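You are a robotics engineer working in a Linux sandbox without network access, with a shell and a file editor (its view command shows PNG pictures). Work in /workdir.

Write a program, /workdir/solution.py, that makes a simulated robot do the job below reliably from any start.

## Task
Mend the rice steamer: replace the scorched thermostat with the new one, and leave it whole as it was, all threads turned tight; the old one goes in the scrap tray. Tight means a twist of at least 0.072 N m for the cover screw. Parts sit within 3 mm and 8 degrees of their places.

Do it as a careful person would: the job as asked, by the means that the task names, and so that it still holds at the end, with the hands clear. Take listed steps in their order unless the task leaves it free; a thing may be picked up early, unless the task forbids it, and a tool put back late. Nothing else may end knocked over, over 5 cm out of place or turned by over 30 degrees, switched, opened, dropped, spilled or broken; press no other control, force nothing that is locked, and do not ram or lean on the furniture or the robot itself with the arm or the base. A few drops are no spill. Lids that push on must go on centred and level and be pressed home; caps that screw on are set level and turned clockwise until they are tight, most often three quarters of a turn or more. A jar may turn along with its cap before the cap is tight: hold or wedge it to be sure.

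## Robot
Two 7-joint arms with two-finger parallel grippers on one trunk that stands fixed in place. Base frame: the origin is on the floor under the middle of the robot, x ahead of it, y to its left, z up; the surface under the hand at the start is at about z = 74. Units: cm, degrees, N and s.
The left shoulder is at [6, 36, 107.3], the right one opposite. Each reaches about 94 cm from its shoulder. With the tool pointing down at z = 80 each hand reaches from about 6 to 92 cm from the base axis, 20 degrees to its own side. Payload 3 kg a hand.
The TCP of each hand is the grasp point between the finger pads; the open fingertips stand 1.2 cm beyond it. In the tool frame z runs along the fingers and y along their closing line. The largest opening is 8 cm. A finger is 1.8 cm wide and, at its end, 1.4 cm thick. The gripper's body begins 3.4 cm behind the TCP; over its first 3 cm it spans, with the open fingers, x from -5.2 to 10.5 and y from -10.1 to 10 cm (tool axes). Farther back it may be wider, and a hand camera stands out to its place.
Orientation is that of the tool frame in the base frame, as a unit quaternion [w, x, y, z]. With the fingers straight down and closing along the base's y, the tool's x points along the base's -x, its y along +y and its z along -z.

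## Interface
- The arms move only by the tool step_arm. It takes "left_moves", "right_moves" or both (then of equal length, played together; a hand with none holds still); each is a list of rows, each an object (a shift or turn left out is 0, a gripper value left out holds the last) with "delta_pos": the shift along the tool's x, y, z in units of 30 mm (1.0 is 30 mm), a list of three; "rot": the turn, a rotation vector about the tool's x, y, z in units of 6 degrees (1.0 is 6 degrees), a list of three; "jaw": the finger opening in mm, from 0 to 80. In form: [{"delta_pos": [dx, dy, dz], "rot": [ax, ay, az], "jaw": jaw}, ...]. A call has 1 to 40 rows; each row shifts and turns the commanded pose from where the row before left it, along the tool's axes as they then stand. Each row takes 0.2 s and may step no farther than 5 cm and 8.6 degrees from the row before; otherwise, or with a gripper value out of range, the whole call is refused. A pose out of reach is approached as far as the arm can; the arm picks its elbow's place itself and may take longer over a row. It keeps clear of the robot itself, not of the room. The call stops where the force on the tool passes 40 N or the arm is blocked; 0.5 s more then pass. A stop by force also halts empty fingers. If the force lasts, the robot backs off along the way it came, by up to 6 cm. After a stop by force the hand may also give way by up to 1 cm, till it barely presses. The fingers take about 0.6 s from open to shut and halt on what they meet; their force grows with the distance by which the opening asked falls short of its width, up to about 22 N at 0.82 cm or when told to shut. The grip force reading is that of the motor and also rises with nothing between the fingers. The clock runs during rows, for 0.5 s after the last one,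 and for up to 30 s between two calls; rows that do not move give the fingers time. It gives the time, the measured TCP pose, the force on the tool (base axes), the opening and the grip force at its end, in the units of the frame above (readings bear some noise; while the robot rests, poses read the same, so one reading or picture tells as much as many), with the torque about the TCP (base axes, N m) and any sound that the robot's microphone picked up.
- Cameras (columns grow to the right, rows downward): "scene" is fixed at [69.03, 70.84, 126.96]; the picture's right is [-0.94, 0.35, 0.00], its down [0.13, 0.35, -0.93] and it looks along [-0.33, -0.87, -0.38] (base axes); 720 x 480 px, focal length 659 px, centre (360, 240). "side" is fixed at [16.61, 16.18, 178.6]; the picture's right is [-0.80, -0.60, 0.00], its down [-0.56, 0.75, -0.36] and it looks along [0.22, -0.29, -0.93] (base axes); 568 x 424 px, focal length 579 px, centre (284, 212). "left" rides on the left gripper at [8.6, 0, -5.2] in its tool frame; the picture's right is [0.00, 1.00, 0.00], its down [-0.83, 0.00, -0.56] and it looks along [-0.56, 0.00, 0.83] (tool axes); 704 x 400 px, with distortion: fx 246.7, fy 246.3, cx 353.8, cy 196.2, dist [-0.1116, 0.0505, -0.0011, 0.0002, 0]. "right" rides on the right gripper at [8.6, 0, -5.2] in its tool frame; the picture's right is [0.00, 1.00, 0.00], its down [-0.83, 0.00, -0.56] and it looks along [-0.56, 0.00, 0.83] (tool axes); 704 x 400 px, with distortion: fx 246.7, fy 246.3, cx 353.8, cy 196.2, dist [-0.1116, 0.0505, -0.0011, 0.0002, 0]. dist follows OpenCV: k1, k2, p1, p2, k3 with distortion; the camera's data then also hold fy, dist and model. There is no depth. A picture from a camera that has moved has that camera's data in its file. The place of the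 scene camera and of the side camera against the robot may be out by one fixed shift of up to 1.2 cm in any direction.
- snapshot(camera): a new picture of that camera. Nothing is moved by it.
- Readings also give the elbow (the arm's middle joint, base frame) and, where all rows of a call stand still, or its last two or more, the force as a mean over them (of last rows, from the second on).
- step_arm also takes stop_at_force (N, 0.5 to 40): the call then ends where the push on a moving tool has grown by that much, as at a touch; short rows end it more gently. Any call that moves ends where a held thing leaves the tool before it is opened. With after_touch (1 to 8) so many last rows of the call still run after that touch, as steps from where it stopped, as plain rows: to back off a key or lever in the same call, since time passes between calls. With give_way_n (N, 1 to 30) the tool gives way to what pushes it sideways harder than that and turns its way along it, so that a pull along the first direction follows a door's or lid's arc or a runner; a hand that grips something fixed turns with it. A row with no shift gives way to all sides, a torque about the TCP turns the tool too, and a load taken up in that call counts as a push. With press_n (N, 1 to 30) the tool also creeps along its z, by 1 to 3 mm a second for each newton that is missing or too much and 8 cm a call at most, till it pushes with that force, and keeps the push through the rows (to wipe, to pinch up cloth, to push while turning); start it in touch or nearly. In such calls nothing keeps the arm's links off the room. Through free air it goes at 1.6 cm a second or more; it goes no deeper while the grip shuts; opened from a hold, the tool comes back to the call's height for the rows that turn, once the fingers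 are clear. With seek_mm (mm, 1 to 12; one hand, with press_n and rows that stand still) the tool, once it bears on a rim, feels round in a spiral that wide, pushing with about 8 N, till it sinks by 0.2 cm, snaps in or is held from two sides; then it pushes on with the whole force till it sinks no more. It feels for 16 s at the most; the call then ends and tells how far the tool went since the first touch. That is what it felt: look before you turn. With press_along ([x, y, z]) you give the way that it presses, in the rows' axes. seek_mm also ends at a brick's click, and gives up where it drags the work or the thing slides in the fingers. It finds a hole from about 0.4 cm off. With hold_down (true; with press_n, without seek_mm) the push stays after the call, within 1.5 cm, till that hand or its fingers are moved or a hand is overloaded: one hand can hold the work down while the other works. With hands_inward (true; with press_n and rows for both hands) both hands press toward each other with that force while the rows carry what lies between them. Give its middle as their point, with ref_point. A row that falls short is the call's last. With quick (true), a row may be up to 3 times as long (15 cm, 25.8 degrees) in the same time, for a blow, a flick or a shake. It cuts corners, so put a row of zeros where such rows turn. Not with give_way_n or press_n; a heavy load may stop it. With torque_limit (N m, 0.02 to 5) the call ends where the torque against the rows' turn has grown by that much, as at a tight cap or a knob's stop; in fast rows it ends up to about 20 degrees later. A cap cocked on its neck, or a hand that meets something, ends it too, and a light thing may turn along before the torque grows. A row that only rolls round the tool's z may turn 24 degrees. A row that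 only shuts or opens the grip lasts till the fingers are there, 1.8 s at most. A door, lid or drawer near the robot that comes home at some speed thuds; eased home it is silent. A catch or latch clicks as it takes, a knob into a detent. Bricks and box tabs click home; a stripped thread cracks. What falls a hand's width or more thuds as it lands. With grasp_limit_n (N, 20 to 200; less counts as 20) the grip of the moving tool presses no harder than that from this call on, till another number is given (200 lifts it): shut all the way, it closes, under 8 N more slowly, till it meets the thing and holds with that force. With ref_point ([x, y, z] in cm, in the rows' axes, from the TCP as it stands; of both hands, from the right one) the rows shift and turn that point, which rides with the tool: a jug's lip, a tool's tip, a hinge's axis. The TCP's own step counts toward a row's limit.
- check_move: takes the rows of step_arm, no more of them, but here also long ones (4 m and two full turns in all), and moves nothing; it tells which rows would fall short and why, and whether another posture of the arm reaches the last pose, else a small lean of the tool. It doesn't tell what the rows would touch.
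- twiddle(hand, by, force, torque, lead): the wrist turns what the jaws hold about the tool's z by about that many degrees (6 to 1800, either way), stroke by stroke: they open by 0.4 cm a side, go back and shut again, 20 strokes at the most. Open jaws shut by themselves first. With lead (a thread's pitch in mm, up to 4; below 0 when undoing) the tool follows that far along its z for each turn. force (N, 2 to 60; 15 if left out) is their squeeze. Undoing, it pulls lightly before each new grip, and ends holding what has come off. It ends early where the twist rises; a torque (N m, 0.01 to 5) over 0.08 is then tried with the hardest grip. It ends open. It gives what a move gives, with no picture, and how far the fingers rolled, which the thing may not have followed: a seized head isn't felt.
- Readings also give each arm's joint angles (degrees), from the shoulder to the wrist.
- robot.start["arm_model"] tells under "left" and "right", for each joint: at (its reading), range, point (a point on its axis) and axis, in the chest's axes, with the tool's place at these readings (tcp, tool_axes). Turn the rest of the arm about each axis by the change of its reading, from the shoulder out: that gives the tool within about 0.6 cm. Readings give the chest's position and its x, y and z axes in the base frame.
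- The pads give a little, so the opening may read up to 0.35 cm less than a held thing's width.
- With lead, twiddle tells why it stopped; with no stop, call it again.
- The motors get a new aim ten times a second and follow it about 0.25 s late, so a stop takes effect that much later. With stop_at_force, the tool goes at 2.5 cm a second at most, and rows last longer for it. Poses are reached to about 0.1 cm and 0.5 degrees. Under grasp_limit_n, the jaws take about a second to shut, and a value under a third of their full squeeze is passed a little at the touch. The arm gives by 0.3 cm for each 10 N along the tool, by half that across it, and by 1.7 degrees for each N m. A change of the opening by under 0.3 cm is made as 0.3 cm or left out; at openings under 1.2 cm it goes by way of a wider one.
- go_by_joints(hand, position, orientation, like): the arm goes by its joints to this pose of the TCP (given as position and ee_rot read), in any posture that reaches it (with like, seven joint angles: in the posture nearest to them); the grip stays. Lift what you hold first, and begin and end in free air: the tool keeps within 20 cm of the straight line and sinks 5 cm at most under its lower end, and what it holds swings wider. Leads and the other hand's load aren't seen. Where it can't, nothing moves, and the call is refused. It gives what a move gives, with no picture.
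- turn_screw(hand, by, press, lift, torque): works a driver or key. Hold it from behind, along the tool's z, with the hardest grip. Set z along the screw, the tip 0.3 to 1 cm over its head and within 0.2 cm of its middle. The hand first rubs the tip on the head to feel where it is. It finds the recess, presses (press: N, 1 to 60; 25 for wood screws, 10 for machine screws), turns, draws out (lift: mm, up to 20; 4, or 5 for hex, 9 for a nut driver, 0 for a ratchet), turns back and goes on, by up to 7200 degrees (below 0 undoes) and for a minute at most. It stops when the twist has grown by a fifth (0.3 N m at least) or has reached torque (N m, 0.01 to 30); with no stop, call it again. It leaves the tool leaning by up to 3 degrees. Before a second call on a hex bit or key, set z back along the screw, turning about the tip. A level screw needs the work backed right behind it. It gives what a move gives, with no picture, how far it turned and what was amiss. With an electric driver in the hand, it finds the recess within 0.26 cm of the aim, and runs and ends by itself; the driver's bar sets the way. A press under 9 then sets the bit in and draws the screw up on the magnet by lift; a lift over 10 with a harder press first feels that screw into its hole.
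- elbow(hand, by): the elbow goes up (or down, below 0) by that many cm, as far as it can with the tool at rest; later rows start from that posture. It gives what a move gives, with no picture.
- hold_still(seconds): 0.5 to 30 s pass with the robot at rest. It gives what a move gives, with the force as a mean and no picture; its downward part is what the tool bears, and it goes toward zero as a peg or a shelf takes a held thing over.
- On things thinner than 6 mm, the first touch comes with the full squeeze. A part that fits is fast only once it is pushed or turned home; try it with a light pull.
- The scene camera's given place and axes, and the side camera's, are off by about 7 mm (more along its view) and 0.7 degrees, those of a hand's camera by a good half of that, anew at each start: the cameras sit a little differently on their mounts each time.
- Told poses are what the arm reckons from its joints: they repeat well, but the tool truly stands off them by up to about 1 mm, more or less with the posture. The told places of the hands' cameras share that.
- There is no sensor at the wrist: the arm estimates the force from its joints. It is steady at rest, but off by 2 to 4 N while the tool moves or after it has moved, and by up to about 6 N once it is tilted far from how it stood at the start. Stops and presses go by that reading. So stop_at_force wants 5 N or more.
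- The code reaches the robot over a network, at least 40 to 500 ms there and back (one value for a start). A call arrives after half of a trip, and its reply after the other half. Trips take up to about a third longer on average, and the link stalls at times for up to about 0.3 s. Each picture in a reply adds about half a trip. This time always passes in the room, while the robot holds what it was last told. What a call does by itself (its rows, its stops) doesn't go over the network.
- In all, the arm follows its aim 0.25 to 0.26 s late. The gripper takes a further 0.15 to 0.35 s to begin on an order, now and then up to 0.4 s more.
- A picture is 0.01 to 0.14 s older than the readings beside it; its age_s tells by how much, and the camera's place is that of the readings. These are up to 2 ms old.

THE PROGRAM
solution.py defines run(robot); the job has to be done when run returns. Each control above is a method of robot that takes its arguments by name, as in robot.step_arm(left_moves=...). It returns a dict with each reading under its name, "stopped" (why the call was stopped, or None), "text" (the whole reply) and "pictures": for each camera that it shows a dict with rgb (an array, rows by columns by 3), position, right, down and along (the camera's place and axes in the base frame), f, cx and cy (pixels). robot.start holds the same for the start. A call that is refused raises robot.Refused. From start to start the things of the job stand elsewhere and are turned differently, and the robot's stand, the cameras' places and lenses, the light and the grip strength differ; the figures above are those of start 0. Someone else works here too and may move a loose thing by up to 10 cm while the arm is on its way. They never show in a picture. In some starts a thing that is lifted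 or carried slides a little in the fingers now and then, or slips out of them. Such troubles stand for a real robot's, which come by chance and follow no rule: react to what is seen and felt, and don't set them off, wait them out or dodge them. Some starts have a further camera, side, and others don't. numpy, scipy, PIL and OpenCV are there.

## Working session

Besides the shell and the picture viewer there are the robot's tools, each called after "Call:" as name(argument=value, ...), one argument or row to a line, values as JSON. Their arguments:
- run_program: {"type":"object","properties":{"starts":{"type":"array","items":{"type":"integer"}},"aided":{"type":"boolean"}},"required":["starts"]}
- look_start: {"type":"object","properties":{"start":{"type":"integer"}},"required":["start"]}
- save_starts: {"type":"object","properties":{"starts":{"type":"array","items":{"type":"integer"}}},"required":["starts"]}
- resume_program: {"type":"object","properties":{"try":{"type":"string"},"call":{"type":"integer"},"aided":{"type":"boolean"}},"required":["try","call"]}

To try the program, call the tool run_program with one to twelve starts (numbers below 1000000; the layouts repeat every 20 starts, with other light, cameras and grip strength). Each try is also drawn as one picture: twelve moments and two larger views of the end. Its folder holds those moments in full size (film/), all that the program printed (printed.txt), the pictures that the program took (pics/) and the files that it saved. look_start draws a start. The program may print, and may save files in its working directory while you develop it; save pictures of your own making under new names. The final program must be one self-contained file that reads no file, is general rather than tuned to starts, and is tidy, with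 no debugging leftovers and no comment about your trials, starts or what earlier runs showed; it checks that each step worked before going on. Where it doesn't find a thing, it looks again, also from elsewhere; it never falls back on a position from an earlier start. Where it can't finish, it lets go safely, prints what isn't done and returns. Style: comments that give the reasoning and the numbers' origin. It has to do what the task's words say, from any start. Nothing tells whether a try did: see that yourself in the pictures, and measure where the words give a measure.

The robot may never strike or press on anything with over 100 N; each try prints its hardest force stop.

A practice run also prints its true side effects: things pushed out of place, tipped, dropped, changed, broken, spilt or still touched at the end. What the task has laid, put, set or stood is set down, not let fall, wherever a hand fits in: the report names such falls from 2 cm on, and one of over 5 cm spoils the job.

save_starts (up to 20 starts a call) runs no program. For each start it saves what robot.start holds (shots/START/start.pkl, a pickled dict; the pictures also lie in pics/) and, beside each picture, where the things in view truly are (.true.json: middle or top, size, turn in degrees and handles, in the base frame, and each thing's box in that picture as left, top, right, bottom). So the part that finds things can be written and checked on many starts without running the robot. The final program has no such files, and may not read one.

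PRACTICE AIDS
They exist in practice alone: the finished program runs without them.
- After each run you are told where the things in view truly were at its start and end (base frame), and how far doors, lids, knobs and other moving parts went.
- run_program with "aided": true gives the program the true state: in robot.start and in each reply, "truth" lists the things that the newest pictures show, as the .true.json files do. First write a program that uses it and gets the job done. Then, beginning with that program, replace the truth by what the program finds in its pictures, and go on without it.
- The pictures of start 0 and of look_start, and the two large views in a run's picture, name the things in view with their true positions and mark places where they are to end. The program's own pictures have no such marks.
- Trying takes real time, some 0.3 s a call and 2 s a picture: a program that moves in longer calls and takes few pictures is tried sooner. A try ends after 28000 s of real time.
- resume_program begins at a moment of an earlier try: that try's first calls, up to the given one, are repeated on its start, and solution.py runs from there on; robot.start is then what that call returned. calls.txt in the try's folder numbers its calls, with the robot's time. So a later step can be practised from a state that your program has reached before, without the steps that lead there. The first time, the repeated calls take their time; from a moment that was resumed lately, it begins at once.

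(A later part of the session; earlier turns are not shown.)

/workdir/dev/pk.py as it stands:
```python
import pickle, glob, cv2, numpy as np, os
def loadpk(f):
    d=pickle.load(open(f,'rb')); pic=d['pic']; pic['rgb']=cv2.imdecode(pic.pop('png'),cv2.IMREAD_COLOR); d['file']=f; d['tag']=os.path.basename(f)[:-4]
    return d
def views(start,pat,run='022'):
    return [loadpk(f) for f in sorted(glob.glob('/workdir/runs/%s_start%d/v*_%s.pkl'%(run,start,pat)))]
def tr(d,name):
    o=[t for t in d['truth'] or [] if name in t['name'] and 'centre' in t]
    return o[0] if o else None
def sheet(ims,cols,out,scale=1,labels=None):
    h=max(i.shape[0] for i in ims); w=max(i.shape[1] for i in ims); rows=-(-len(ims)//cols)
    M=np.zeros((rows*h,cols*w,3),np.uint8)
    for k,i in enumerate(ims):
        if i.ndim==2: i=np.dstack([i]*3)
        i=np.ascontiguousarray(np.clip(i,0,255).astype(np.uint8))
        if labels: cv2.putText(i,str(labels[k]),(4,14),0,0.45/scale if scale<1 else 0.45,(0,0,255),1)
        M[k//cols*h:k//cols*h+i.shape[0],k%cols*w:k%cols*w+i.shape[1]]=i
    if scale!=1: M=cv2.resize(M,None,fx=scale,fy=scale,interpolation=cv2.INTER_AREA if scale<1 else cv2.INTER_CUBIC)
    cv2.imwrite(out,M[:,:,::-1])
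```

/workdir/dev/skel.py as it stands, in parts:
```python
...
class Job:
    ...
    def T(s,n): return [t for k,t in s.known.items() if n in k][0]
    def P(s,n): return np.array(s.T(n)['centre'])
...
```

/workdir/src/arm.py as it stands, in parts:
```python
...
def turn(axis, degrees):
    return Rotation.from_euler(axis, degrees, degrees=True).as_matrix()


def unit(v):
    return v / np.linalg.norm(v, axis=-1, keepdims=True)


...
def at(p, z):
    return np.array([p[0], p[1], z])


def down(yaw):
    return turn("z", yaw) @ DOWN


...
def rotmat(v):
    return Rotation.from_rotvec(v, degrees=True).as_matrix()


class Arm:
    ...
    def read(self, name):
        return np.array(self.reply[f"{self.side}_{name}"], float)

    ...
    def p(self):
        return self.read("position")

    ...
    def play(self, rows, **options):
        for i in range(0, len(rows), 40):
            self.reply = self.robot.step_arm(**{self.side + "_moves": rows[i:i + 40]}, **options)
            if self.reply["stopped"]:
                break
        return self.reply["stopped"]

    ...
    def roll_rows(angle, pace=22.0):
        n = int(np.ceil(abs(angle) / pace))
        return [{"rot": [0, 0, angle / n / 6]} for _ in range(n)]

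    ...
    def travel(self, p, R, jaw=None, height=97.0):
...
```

View /workdir/pics/a.png

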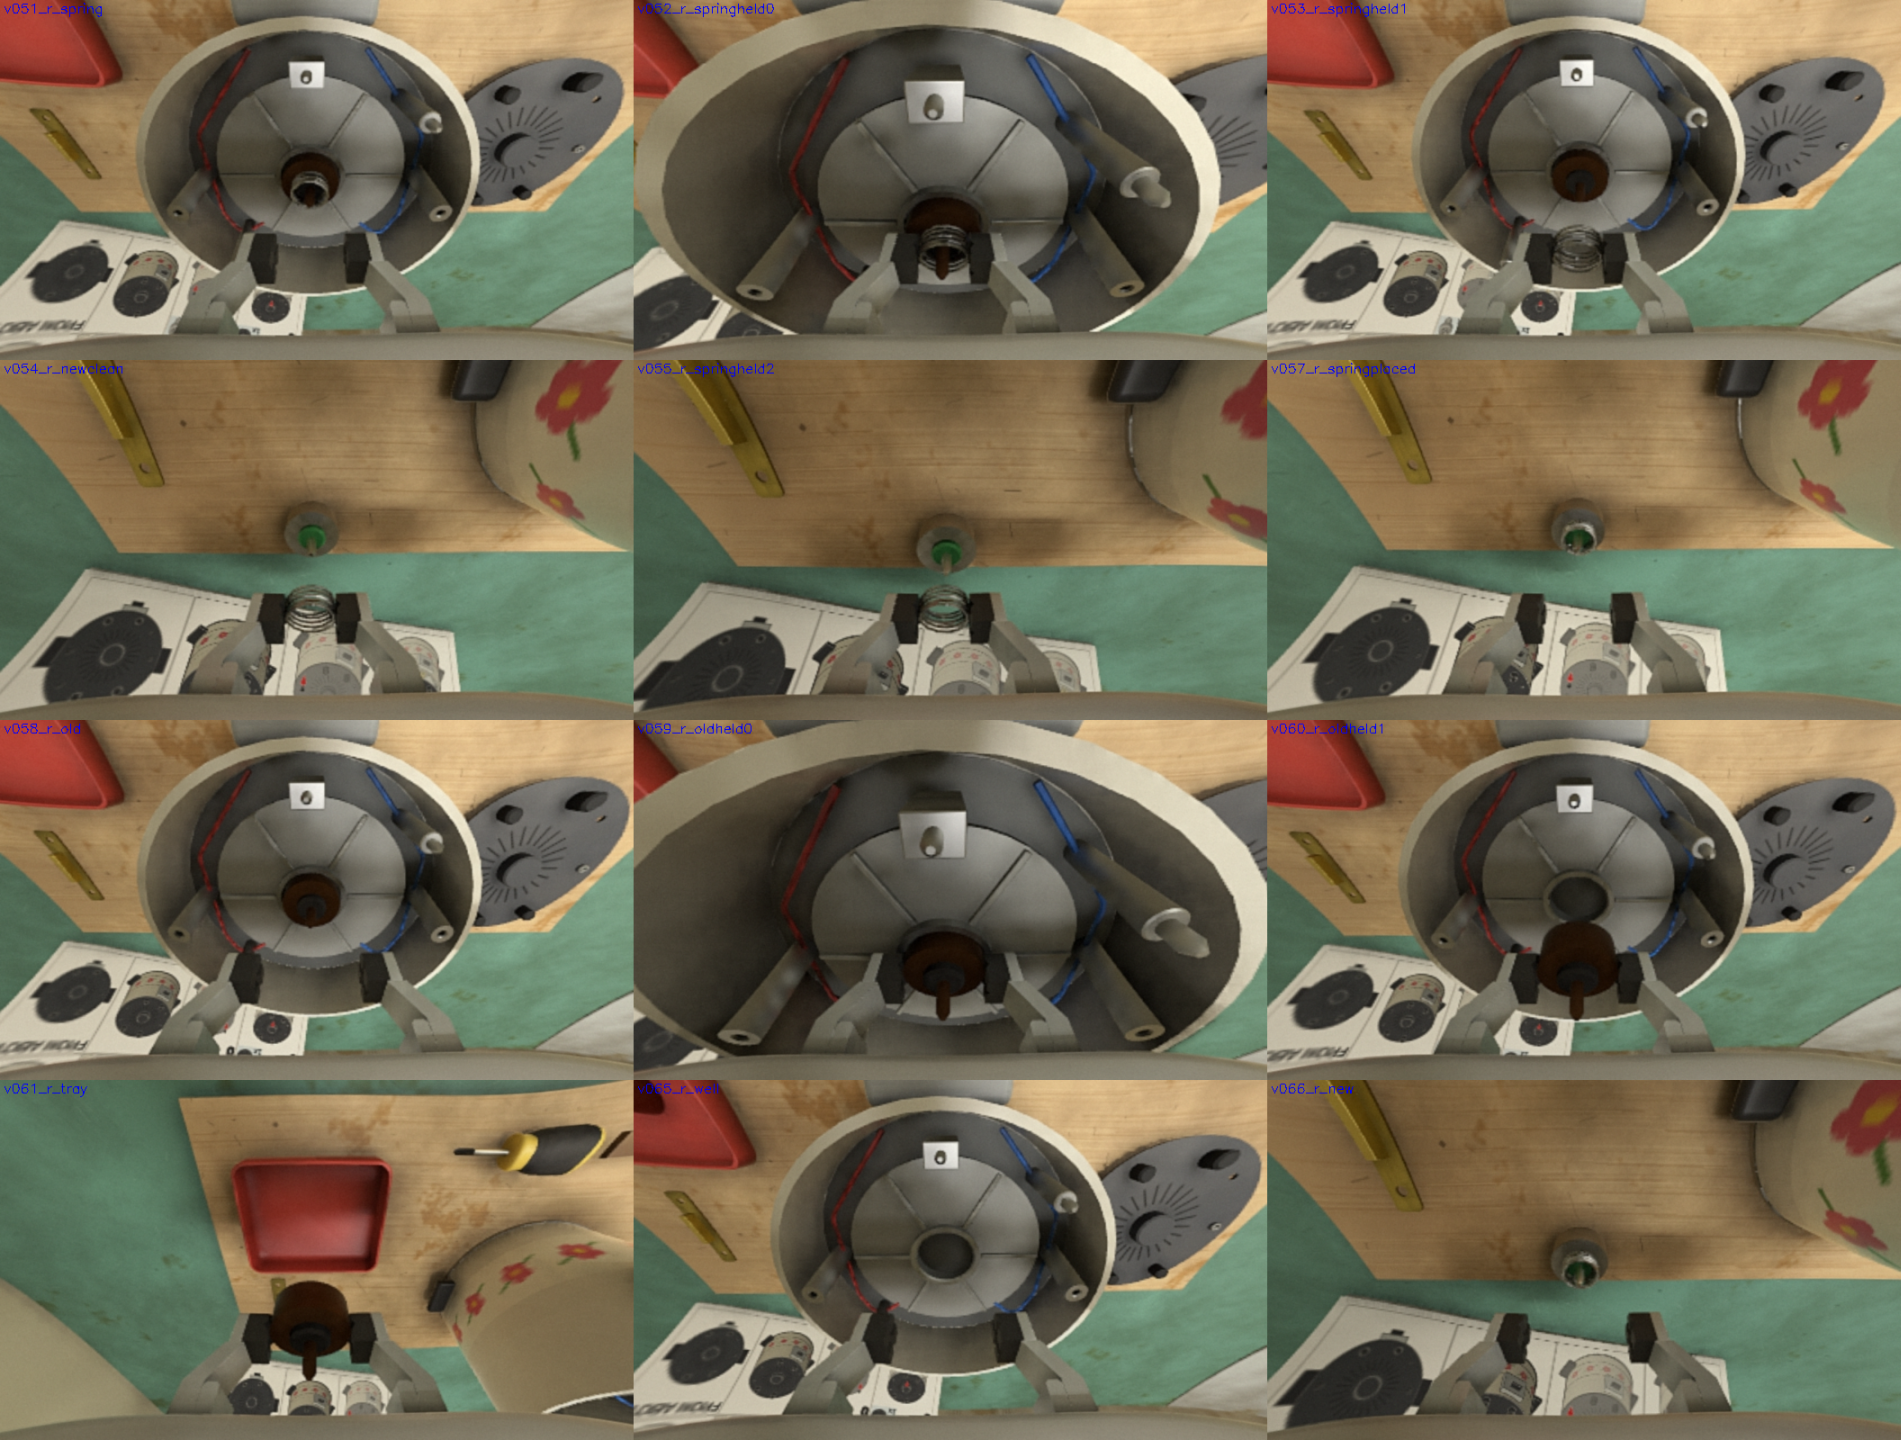

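View /workdir/pics/b.png

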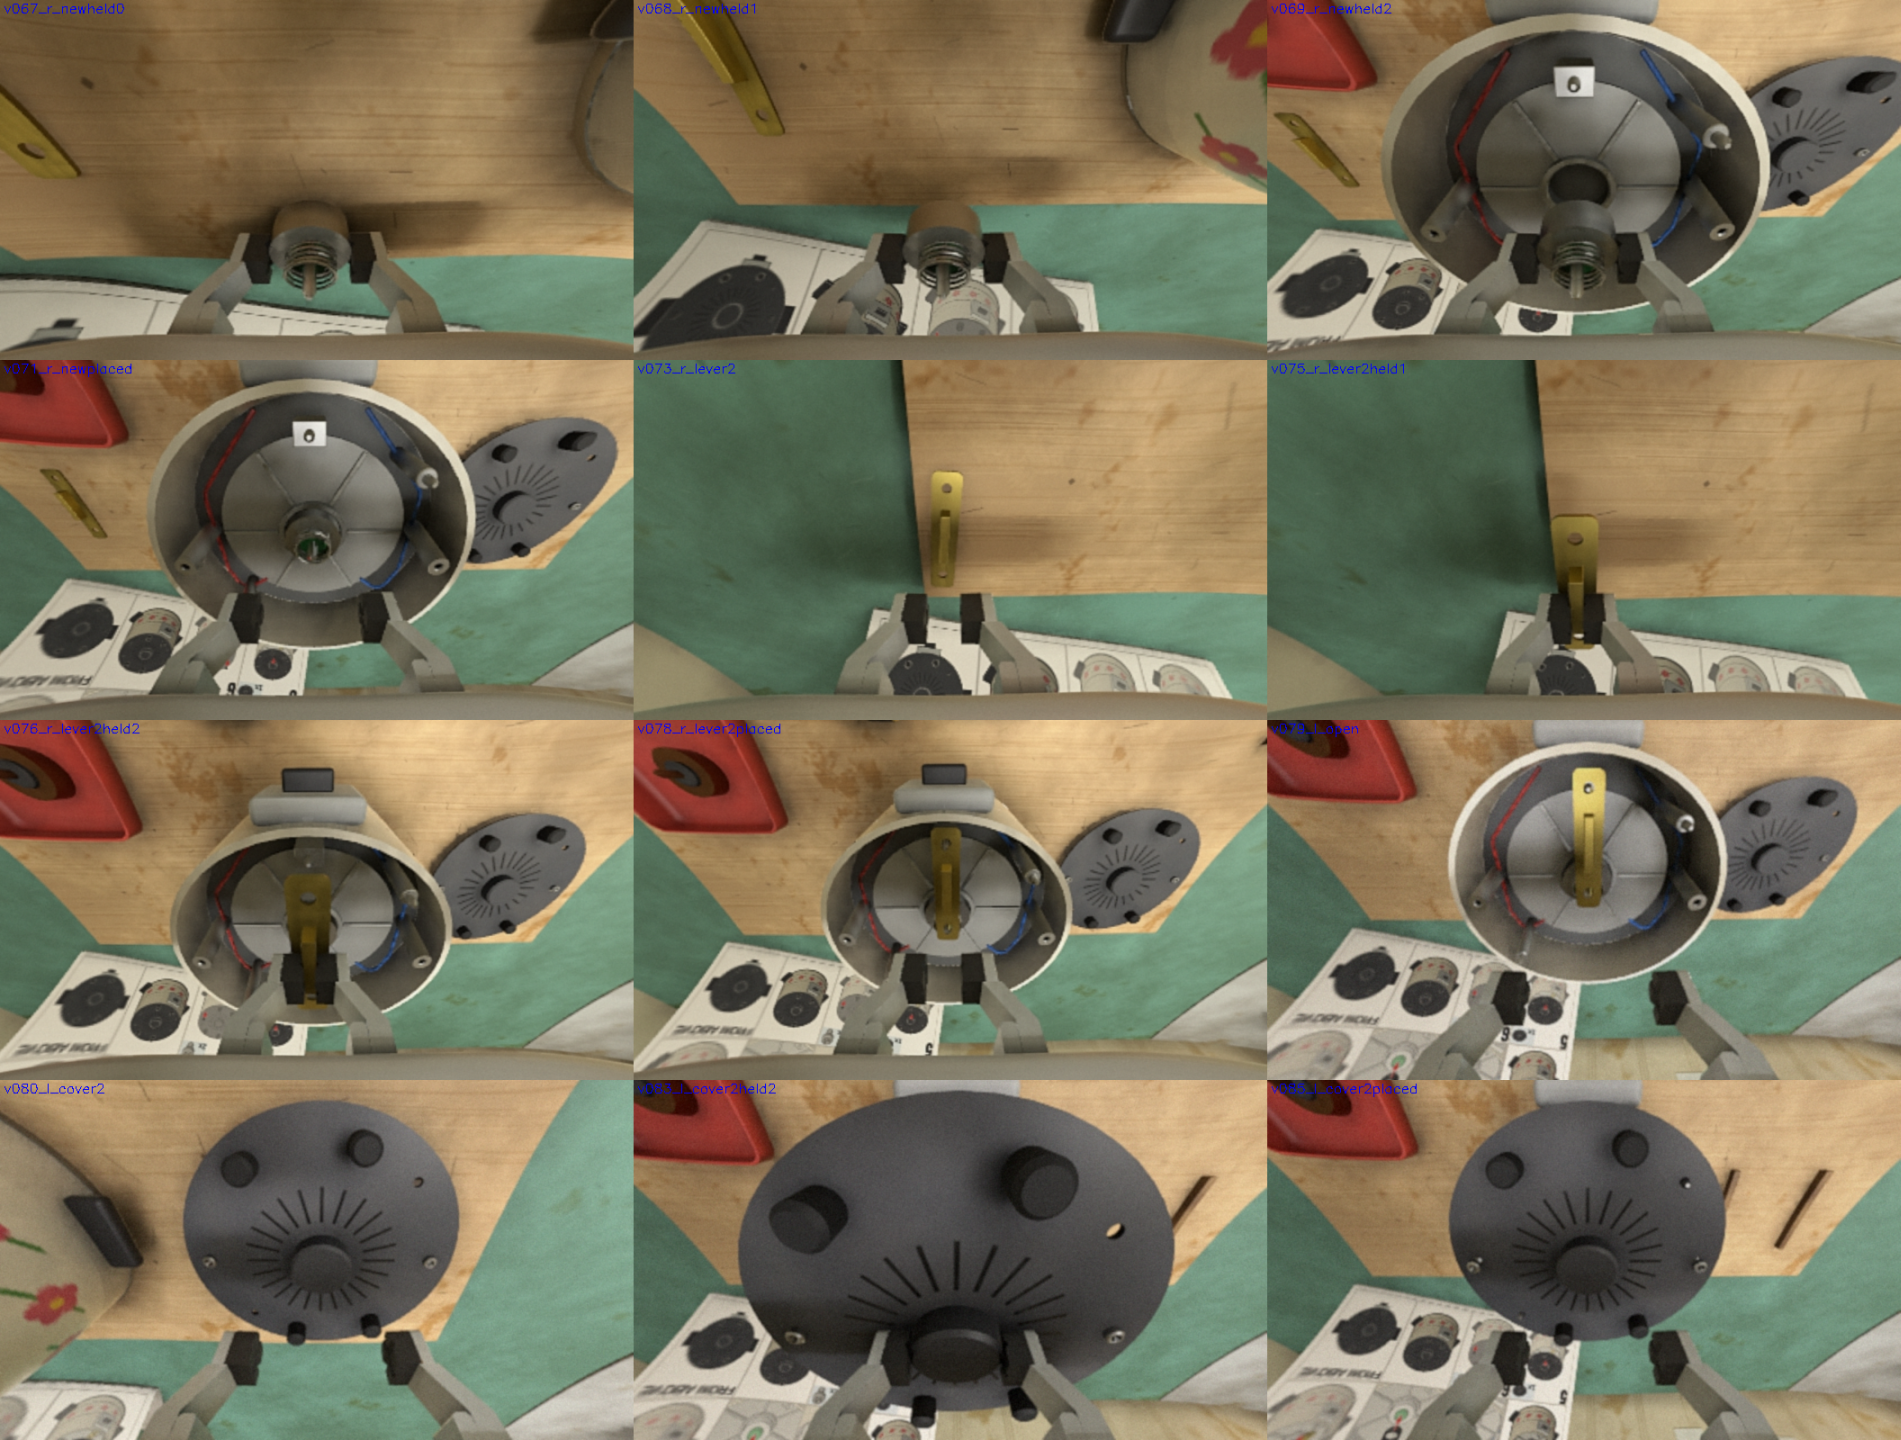

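```bash
cd /workdir && python3 - <<'E'
import sys; sys.path.insert(0,'dev')
from pk import *
np.set_printoptions(precision=2,suppress=True)
names={'cover':'bottom cover','lever':'lever','spring':'spring','old':'scorched','new':'new th','drv':'driver'}
for s in (1,2,3,4,5,6,7,8,9,10,14,18):
    V=views(s,'*'); last=None; out=[]
    prev={}
    for d in V:
        tag=d['tag'][7:]
        for k,n in names.items():
            if tag.startswith(k) and ('held' in tag or 'down' in tag):
                t=tr(d,n)
                if t is None: continue
                rel=d['R'].T@(np.array(t['centre'])-d['p']); yaw=t['yaw']-np.degrees(np.arctan2(-d['R'][1,0],-d['R'][0,0]))
                if tag.endswith('held0'): last=(rel,t['tilt'],yaw,d['gap'])
                elif last is not None and (np.linalg.norm(rel-last[0])>0.2 or (k!='drv' and abs(t['tilt']-last[1])>2)):
                    out.append('%s d%s tilt%s gap%.2f->%.2f'%(tag,(rel-last[0]).round(1),t['tilt'],last[3],d['gap'])); last=(rel,t['tilt'],yaw,d['gap'])
        for t in d['truth'] or []:
            if 'centre' in t and t['name']!='cover screw':
                c=np.array(t['centre']); n=t['name']
                if n in prev and np.linalg.norm(c-prev[n][0])>1.5 and abs(c[2]-prev[n][0][2])<0.15 and c[2]<79 and 'held' not in tag and 'board' not in n: out.append('MOVED %s at %s by %s yaw %s'%(n[:10],d['tag'],(c-prev[n][0])[:2],t['yaw']-prev[n][1]))
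                prev[n]=(c,t['yaw'])
    print(s,'; '.join(out))
E
```

```text
1 springheld2 d[ 0.  -0.1  0.1] tilt4 gap2.35->2.35; springdown d[-0.1  0.  -0. ] tilt9 gap2.35->2.35; oldheld1 d[ 0.  -0.   0.9] tilt0 gap3.67->1.75; newheld1 d[-0.3 -0.1  0.1] tilt0 gap0.00->0.00; newheld2 d[ -4.1 -14.5   6.3] tilt0 gap0.00->0.00; newdown d[ -3.3 -16.9  -4.4] tilt0 gap0.00->0.00
2 
3 coverheld1 d[-0.5 -1.1  5.2] tilt0 gap3.93->2.94; coverheld2 d[  2.4 -23.7 -14.5] tilt0 gap2.94->0.00; coverdown d[  1.8 -24.9  -4.5] tilt0 gap0.00->0.00
4 leverheld1 d[-0.  0.  4.] tilt0 gap1.10->1.10; springheld1 d[-0.5  0.1  3.2] tilt0 gap1.93->1.91; MOVED thermostat at v064_r_oldplaced by [-0.2 -1.8] yaw 0.0; MOVED scorched t at v064_r_oldplaced by [-0.1 -1.8] yaw 0.0
5 
6 
7 leverdown d[ 0.1 -0.1 -0. ] tilt8 gap0.50->0.53
8 coverheld1 d[0.1 0.1 4.4] tilt0 gap3.95->2.17; coverheld2 d[  2.4 -23.5 -13.6] tilt0 gap2.17->0.00; coverdown d[  2.1 -23.5  -4.8] tilt0 gap0.00->0.00
9 MOVED switch lev at v072_r_lever2 by [ 4.8 -4.3] yaw -3.0
10 springheld2 d[ 0.1 -0.   0. ] tilt6 gap2.38->2.38; springdown d[ 0.   0.  -0.1] tilt10 gap2.38->2.38; newheld1 d[-0.1 -0.   0.3] tilt0 gap0.00->0.00; newheld2 d[ -5.7 -14.9   6.2] tilt0 gap0.00->0.00; newdown d[ -4.5 -17.8  -1.2] tilt0 gap0.00->0.06; cover2down d[0. 0. 0.] tilt3 gap3.92->3.92; MOVED new thermo at v098_l_stroke0 by [-10.9  -5.8] yaw -252.0; MOVED thermostat at v098_l_stroke0 by [-1.4 -3.9] yaw -4.0; MOVED scorched t at v098_l_stroke0 by [-9.9 -8.1] yaw 21.0; MOVED scrap tray at v098_l_stroke0 by [-8.7 -6.4] yaw 13.0; MOVED new thermo at v101_l_stroke1 by [-6.8 -1.3] yaw 344.0; MOVED thermostat at v101_l_stroke1 by [2.5 0. ] yaw -19.0
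14 coverheld2 d[ 0.1 -0.1  0.2] tilt1 gap3.93->3.93; coverdown d[-0.   0.2 -0.2] tilt0 gap3.93->3.93; leverdown d[ 0.  -0.  -0.2] tilt4 gap0.53->0.53
18 
```

```bash
cd /workdir && cat > dev/t1.py <<'E'
def run(robot):
    L,R=Arm(robot,'left'),Arm(robot,'right')
    def log(a,t,st): print(t,a.p,round(a.yaw),'el',a.read('elbow'),a.read('joint angles').round(),(st or '')[:150])
    log(L,'park',L.travel([40,42,108],down(0),height=104))
    log(R,'ov',R.travel([36,-6,112],down(0),height=106))
    log(R,'park',R.travel([40,-30,108],down(0),height=104))
    for k in range(2):
        log(R,'roll',R.play(R.roll_rows(-90)))
        log(R,'back',R.travel([40,-30,108],down(0),height=104))
    log(R,'park2',R.travel([48,-32,104],down(0),height=104))
    log(R,'roll',R.play(R.roll_rows(-90)))
    log(R,'drv',R.travel([32,-3,84],turn('x',7)@down(90),height=100))
    log(R,'up',R.travel([45,0,106],turn('x',45)@down(90),height=102))
    log(R,'away',R.travel([40,-30,112],down(60),height=110))
E
cat src/arm.py dev/t1.py > solution.py
```

```text
(no output)
```

Call:
run_program(
  starts=[2,9],
  aided=true,
)

```text
start 2: the program ran to its end; ended at 26 s after 12 calls; force stops 0; side effects: none; picture: runs/023_start2/film.png
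truly, at the start (base frame, cm): new thermostat middle [57.2, -5.2, 77.1], turned 92.0 degrees; rice steamer bottom cover middle [47.8, 13.5, 90.7], turned -90.0 degrees; cover screw middle [47.8, 21.1, 89.9], turned -90.0 degrees; cover screw middle [47.8, 5.9, 89.9], turned -90.0 degrees; scrap top [37.8, -12.0, 75.6], turned -90.0 degrees; upturned rice steamer middle [46.7, 13.5, 82.9], turned -90.0 degrees; rice steamer leaflet middle [79.6, -13.9, 87.3], turned -99.0 degrees; rice steamer job board middle [44.8, 13.5, 75.1], turned -90.0 degrees
truly, at the end (base frame, cm): new thermostat middle [57.2, -5.2, 77.1], turned 92.0 degrees; rice steamer bottom cover middle [47.8, 13.5, 90.7], turned -90.0 degrees; cover screw middle [47.8, 21.1, 89.9], turned -90.0 degrees; cover screw middle [47.8, 5.9, 89.9], turned -90.0 degrees; scrap top [37.8, -12.0, 75.6], turned -90.0 degrees; upturned rice steamer middle [46.7, 13.5, 82.9], turned -90.0 degrees; scrap tray middle [37.8, -12.0, 76.6], turned -90.0 degrees; rice steamer job board middle [44.8, 13.5, 75.1], turned -90.0 degrees
park [ 39.99  41.9  107.91] 0 el [ -6.7   36.31 137.41] [ -3. -37.  -7. 152.  -4.  65.  -6.] 
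ov [ 35.94  -6.03 112.  ] 0 el [ -1.02 -35.98 139.18] [ 23. -25.  19. 136.   9.  68.  38.] 
park [ 40.05 -29.99 108.  ] 0 el [ -6.1  -38.81 137.5 ] [ 12. -37.  -2. 152.  -1.  65.  11.] 
roll [ 40.06 -30.04 108.01] 52 el [ -5.49 -41.48 137.41] [ 20. -37.  -9. 152.  -6.  66. -37.] stopped in row 5 (right hand): the arm was blocked (forearm on something outside); the commanded pose is now the measured one
back [ 39.93 -30.01 108.  ] 0 el [ -6.4  -37.61 137.49] [  8. -37.   2. 152.   1.  65.   9.] 
roll [ 39.98 -30.04 107.99] 69 el [ -5.7  -41.4  137.28] [ 19. -38.  -8. 152.  -6.  66. -54.] stopped in row 5 (right hand): the arm was blocked (forearm on something outside); the commanded pose is now the measured one
back [ 40.03 -29.99 107.99] 0 el [ -6.61 -36.29 137.39] [  4. -37.   5. 152.   4.  65.   7.] 
park2 [ 47.98 -31.97 104.01] 0 el [  3.11 -35.68 139.79] [  2. -20.   3. 144.   1.  55.   4.] 
roll [ 47.98 -31.97 104.04] 90 el [  3.3  -38.11 139.8 ] [ 15. -20.  -9. 144.  -4.  55. -82.] 
drv [32.11 -3.05 83.92] 90 el [ 14.2  -27.39 137.7 ] [ 35.   7.  16. 156.  10.  13. -48.] 
up [ 4.4950e+01 -1.0000e-02  1.0595e+02] 90 el [  8.67 -34.81 139.8 ] [  44.  -10.   -7.  139.   62.   38. -100.] 
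away [ 40.12 -30.   111.78] 60 el [ -6.7  -39.69 137.2 ] [ 14. -38.  -4. 147.  -2.  71. -48.]

start 9: the program ran to its end; ended at 29 s after 12 calls; force stops 0; side effects: none; picture: runs/023_start9/film.png
truly, at the start (base frame, cm): new thermostat middle [58.8, -5.0, 77.1], turned 168.0 degrees; rice steamer bottom cover middle [47.8, 13.5, 90.7], turned -90.0 degrees; cover screw middle [47.8, 21.1, 89.9], turned -90.0 degrees; cover screw middle [47.8, 5.9, 89.9], turned -90.0 degrees; scrap top [37.8, -12.0, 75.6], turned -90.0 degrees; rice steamer leaflet middle [79.3, -10.0, 87.3], turned -105.0 degrees; upturned rice steamer middle [46.7, 13.5, 82.9], turned -90.0 degrees; scrap tray middle [37.8, -12.0, 76.6], turned -90.0 degrees; rice steamer job board middle [44.8, 13.5, 75.1], turned -90.0 degrees
truly, at the end (base frame, cm): new thermostat middle [58.8, -5.0, 77.1], turned 168.0 degrees; rice steamer bottom cover middle [47.8, 13.5, 90.7], turned -90.0 degrees; cover screw middle [47.8, 21.1, 89.9], turned -90.0 degrees; cover screw middle [47.8, 5.9, 89.9], turned -90.0 degrees; scrap top [37.8, -12.0, 75.6], turned -90.0 degrees; upturned rice steamer middle [46.7, 13.5, 82.9], turned -90.0 degrees; scrap tray middle [37.8, -12.0, 76.6], turned -90.0 degrees; rice steamer job board middle [44.8, 13.5, 75.1], turned -90.0 degrees
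park [ 39.92  42.   107.95] 0 el [ -6.91  36.59 137.31] [ -2. -38.  -7. 152.  -5.  65.  -6.] 
ov [ 35.99  -5.94 111.92] 0 el [ -0.61 -36.4  139.29] [ 25. -25.  18. 136.   8.  68.  38.] 
park [ 40.12 -29.99 108.18] 0 el [ -6.1  -39.3  137.51] [ 13. -37.  -3. 152.  -2.  65.  12.] 
roll [ 40.15 -30.13 108.13] 41 el [ -5.6  -41.51 137.32] [ 20. -37.  -9. 152.  -6.  66. -26.] stopped in row 4 (right hand): the arm was blocked (forearm on something outside); the commanded pose is now the measured one
back [ 40.   -30.08 108.  ] 0 el [ -6.29 -38.39 137.4 ] [ 11. -37.  -1. 152.  -0.  65.  10.] 
roll [ 39.93 -30.18 107.93] 59 el [ -5.61 -41.71 137.3 ] [ 20. -38.  -9. 152.  -6.  66. -44.] stopped in row 5 (right hand): the arm was blocked (forearm on something outside); the commanded pose is now the measured one
back [ 39.98 -30.   107.94] 0 el [ -6.59 -37.21 137.38] [  7. -37.   3. 152.   2.  65.   9.] 
park2 [ 48.03 -32.02 104.04] 0 el [  3.29 -36.2  139.79] [  5. -19.   0. 144.   0.  56.   5.] 
roll [ 48.05 -31.98 103.95] 91 el [  3.6  -38.7  139.79] [ 18. -20. -12. 144.  -4.  56. -82.] 
drv [32.16 -2.92 83.99] 89 el [ 14.  -27.3 137.7] [ 38.   7.  14. 155.  11.  13. -48.] 
up [4.5130e+01 3.0000e-02 1.0599e+02] 90 el [  8.9  -34.89 139.81] [  46.  -10.  -10.  139.   63.   38. -101.] 
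away [ 40.02 -30.08 112.07] 60 el [ -6.6  -40.8  137.09] [ 17. -39.  -6. 147.  -4.  72. -46.]
```

```bash
cd /workdir && cat > src/see.py <<'E'


# ---------------------------------------------------------------- seeing
# A thing is a list of convex pieces. Each piece is a cloud of points and a tint: the way in
# which its colour differs from what surrounds it. A pose is found by pulling the pieces'
# outlines onto edges of that tint. Tints are ratios of colours, so light and cast drop out.
DARK = np.array([-1.0, -1.0, -1.0]) / 3
YELLOW = np.array([0.0, 1.0, -1.0])
GREEN = np.array([-1.0, 1.0, 0.0])
EITHER = np.zeros(3)  # bare metal is now brighter and now darker than its surroundings
UNSEEN = None  # a piece that only hides others

Piece = namedtuple("Piece", "cloud tint hides weight", defaults=(False, 1.0))


def pose(p, R=np.eye(3)):
    return np.vstack([np.column_stack([R, p]), [0, 0, 0, 1]])


def carry(T, points):
    return np.asarray(points, float) @ T[:3, :3].T + T[:3, 3]


def nudge(d):
    return pose(d[:3], rotmat(d[3:]))


def drum(radius, heights, x=0.0, y=0.0, sides=48):
    a = np.arange(sides) * 2 * np.pi / sides
    rings = np.broadcast_arrays(np.atleast_1d(radius), np.atleast_1d(heights))
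    return np.vstack([np.column_stack([x + r * np.cos(a), y + r * np.sin(a), np.full(sides, z)])
                      for r, z in zip(*rings)])


def block(xs, ys, zs):
    return np.array([[x, y, z] for x in xs for y in ys for z in zs], float)


class View:
    """A hand camera's picture. `mount` is the shift and turn (tool axes) from the camera's
    told place to its true one."""

    def __init__(self, picture, tool, gap, mount):
        self.rgb = cv2.GaussianBlur(picture["rgb"].astype(np.float32), (0, 0), 0.7)
        self.tool, self.mount = tool, mount
        axes = np.column_stack([picture[k] for k in ("right", "down", "along")])
        self.seat = np.linalg.inv(tool) @ pose(picture["position"], axes)
        self.focal = np.array([picture["f"], picture.get("fy", picture["f"])])
        self.centre = np.array([picture["cx"], picture["cy"]])
        self.lens = picture.get("dist", np.zeros(5))
        self.clear = np.zeros(self.rgb.shape[:2], np.uint8)
        self.clear[3:-3, 3:-3] = 1
        for part in self.own_hand(gap):
            self.blank(self.clear, carry(tool, part))

    @staticmethod
    def own_hand(gap):
        """The gripper's body, fingertips and finger links, with a millimetre or two to spare."""
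        yield block((-3.2, 3.2), np.linspace(-10, 10, 9), (-3.3,))
        for side in (-1, 1):
            yield block((-1.05, 1.05), side * (gap / 2 + np.array([-0.05, 1.55])), (1.3, -1.3))
            yield np.vstack([block((-1.05, 1.05), side * (gap / 2 + np.array([0.4, 1.6])), (-0.6,)),
                             block((-1.5, 1.5), side * (gap / 2 + np.array([0.3, 3.8])), (-3.6,))])

    def camera(self, mount=None):
        mount = self.mount if mount is None else mount
        return self.tool @ pose(self.seat[:3, 3] + mount[:3], rotmat(mount[3:]) @ self.seat[:3, :3])

    def flat(self, points, mount=None):
        """Where the points would lie in a picture without distortion, at unit focal length."""
        local = carry(np.linalg.inv(self.camera(mount)), points)
        return local[..., :2] / np.maximum(local[..., 2:], 0.1)

    def pixels(self, points, mount=None):
        x, y = np.moveaxis(np.clip(self.flat(points, mount), -5, 5), -1, 0)
        k1, k2, p1, p2, k3 = self.lens
        r2 = x * x + y * y
        swell = 1 + r2 * (k1 + r2 * (k2 + r2 * k3))
        bent = [x * swell + 2 * p1 * x * y + p2 * (r2 + 2 * x * x),
                y * swell + 2 * p2 * x * y + p1 * (r2 + 2 * y * y)]
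        return self.centre + self.focal * np.stack(bent, -1)

    def blank(self, mask, cloud):
        cv2.fillConvexPoly(mask, cv2.convexHull(np.round(self.pixels(cloud)).astype(np.int32)), 0)

    @staticmethod
    def sample(image, uv, mode=cv2.INTER_LINEAR):
        uv = np.clip(uv, -9, 9999).astype(np.float32)
        return cv2.remap(image, uv[..., 0], uv[..., 1], mode)

    def from_above(self, middle, half, cell):
        """The level square round `middle` as a map (rows along y): colours, and where it is in view."""
        steps = np.arange(-half, half + cell / 2, cell)
        grid = middle + np.stack([*np.meshgrid(steps, steps), np.zeros((len(steps),) * 2)], -1)
        uv = self.pixels(grid)
        return grid, self.sample(self.rgb, uv), self.sample(self.clear, uv, cv2.INTER_NEAREST) > 0

    def outline(self, piece, T):
        """Points, about 3 px apart, on the piece's outline in this picture, and its outward normals."""
        cloud = carry(T, piece.cloud)
        flat = self.flat(cloud).astype(np.float32)
        ring = cv2.convexHull(flat, returnPoints=False)[:, 0]
        ring = np.append(ring, ring[0])
        run = np.append(0, np.cumsum(np.linalg.norm(np.diff(flat[ring], axis=0), axis=1))) * self.focal[0]
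        count = int(np.clip(run[-1] / 3, 8, 300))
        marks = (np.arange(count) + 0.5) * run[-1] / count
        points, ahead = (np.column_stack([np.interp(marks + lead, run, c) for c in piece.cloud[ring].T])
                         for lead in (0, 0.2))
        along = unit(self.pixels(carry(T, ahead)) - self.pixels(carry(T, points)) + 1e-9)
        return points, np.column_stack([along[:, 1], -along[:, 0]])

    def edges(self, thing, T, reach):
        """For each outline point in view: the best edge within `reach` px along its normal."""
        eye = self.camera()[:3, 3]
        far = [np.linalg.norm(carry(T, piece.cloud.mean(0)) - eye) for piece in thing]
        rows = []
        for piece, own in zip(thing, far):
            if piece.tint is UNSEEN:
                continue
            points, normals = self.outline(piece, T)
            mask = self.clear.copy()
            for other, distance in zip(thing, far):
                if other.hides and distance < own:
                    self.blank(mask, carry(T, other.cloud))
            seen = self.sample(mask, self.pixels(carry(T, points))[None], cv2.INTER_NEAREST)[0] > 0
            rows.append(np.column_stack([points, normals, np.tile([*piece.tint, piece.weight], (len(points), 1))])[seen])
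        points, normals, tints, weights = np.split(np.vstack(rows), [3, 5, 8], axis=1)
        if not len(points):
            return points, normals, normals, weights[:, 0], weights[:, 0]
        uv = self.pixels(carry(T, points))
        steps = np.arange(-reach - 1, reach + 1.1, 0.5)
        profile = self.sample(self.rgb, uv[:, None] + steps[:, None] * normals[:, None])
        profile /= profile.mean(1, keepdims=True) + 10  # the 10 keeps grain in the dark from counting
        fall = profile[:, :-2] - profile[:, 2:]
        answer = np.where(tints.any(1, keepdims=True), np.einsum("nkc,nc->nk", fall, tints), np.abs(fall.mean(2)))
        steps, inner = steps[2:-2], answer[:, 1:-1]
        peaks = np.where((inner >= answer[:, :-2]) & (inner >= answer[:, 2:]), np.maximum(inner, 0), 0)
        best = np.argmax(peaks * np.exp(-(steps / reach) ** 2), axis=1)
        index = np.arange(len(best))
        before, top, after = (answer[index, best + k] for k in range(3))
        offset = steps[best] + np.clip(0.25 * (after - before) / (2 * top - before - after + 1e-9), -0.25, 0.25)
        # Grain makes edges of 0.02 or so; from 0.08 on an edge counts in full.
        trust = np.clip((peaks[index, best] - 0.02) / 0.06, 0, 1)
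        return points, normals, uv + offset[:, None] * normals, trust, weights[:, 0]


def fit(views, thing, T, give, reach=8.0, mount_give=np.zeros(6)):
    """Refines the pose T. `give` is how far it may be off along and about its own axes (cm, degrees).
    Returns the pose, the share of the outline that lies on edges, and the camera mount."""
    give, mount = np.append(give, mount_give).astype(float), views[0].mount
    free = give > 0
    x = np.zeros(free.sum())

    def state(x):
        d = np.zeros(12)
        d[free] = x * give[free]
        return T @ nudge(d[:6]), mount + d[6:]

    def misses(x):
        now, seat = state(x)
        return np.concatenate([np.sum((view.pixels(carry(now, points), seat) - uv) * normals, axis=1)
                               for view, (points, normals, uv, _, _) in zip(views, found)])

    for span in np.geomspace(reach, 2.0, 6):
        found = [view.edges(thing, state(x)[0], span) for view in views]
        trust, weight = (np.concatenate([f[k] for f in found]) for k in (3, 4))
        if len(trust) < 12:
            return T, 0.0, mount
        for _ in range(3):
            miss = misses(x)
            slope = np.column_stack([(misses(x + 0.01 * e) - miss) / 0.01 for e in np.eye(len(x))])
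            pull = slope.T * trust * weight / (1 + (3 * miss / span) ** 2)
            x = x - np.linalg.solve(pull @ slope + np.eye(len(x)), pull @ miss + x)
        for view in views:
            view.mount = state(x)[1]
    return state(x)[0], float(np.average(trust * (np.abs(misses(x)) < 1.0), weights=weight)), state(x)[1]
E
sed -i '1i from collections import namedtuple\n' src/arm.py
cat > dev/eng.py <<'E'
import sys; sys.path.insert(0,'/workdir/dev')
from pk import *
import os
for f in ('arm','see','things'):
    if os.path.exists('/workdir/src/%s.py'%f): exec(open('/workdir/src/%s.py'%f).read())
np.set_printoptions(precision=2,suppress=True,linewidth=200)
def mk(d,mount=np.zeros(6)): return View(d['pic'],pose(d['p'],d['R']),d['gap'],np.array(mount,float))
def draw(v,thing,T,scale=2,crop=None,reach=2.5,mask=False):
    im=cv2.resize(np.clip(v.rgb,0,255).astype(np.uint8),None,fx=scale,fy=scale,interpolation=cv2.INTER_CUBIC)
    if mask:
        m=cv2.resize(v.clear,None,fx=scale,fy=scale,interpolation=cv2.INTER_NEAREST); im[m==0]=im[m==0]*[1,0.6,1]
    pts,n,uv,trust,w=v.edges(thing,T,reach); P=v.pixels(carry(T,pts)) if len(pts) else np.zeros((0,2))
    for a,b,t in zip(P,uv,trust):
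        ok=t>0.5 and np.linalg.norm(a-b)<1
        q=np.round((a+0.5)*scale-0.5).astype(int); cv2.circle(im,tuple(map(int,q)),1 if scale>2 else 0,(0,255,255) if ok else (255,0,255),-1)
    if crop:
        c=(v.pixels(T[:3,3]) if not len(P) else (P.min(0)+P.max(0))/2)*scale; w,h=crop
        im=cv2.getRectSubPix(im,(int(w*scale),int(h*scale)),(float(round(c[0])),float(round(c[1]))))
    return im
def top(v,c,half,cell,grid=1):
    g,im,ok=v.from_above(np.array(c,float),half,cell); im=np.clip(im,0,255).astype(np.uint8)[::-1].copy(); n=im.shape[0]
    if grid:
        for x in np.arange(-int(half/grid)*grid,half,grid):
            for y in np.arange(-int(half/grid)*grid,half,grid):
                cv2.circle(im,(int(round((x+half)/cell)),n-1-int(round((y+half)/cell))),2 if abs(x)<1e-6 or abs(y)<1e-6 else 1,(0,255,255),-1)
    return im
E
python3 - <<'E'
import sys; sys.path.insert(0,'dev')
from eng import *
import time
C=[Piece(drum(9.2,(0,-0.3),sides=96),DARK)]
D=views(9,'r_cal*'); V=[mk(d) for d in D]; S=tr(D[0],'bottom cover')['centre']
t=time.time()
T,q,m=fit(V,C,pose(at(S,90.1)),[1,1,0,0,0,0],12,[.5,.5,.5,.5,.5,.5]); print(T[:3,3],q,m,time.time()-t)
sheet([top(V[0],T[:3,3],10,0.022),top(V[4],T[:3,3],10,0.022)],2,'pics/a.png')
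sheet([draw(V[0],C,T,1,mask=True),draw(mk(views(9,'r_leverheld2')[0],m),C,T,1,mask=True),draw(mk(views(9,'r_newheld2')[0],m),C,T,1,mask=True),draw(mk(views(9,'r_drvheld2')[0],m),C,T,1,mask=True)],2,'pics/b.png')
E
```

```text
[47.87 13.38 90.1 ] 0.8244751329154827 [ 0.02  0.32 -0.61 -0.59 -0.02  0.08] 0.15155410766601562
```

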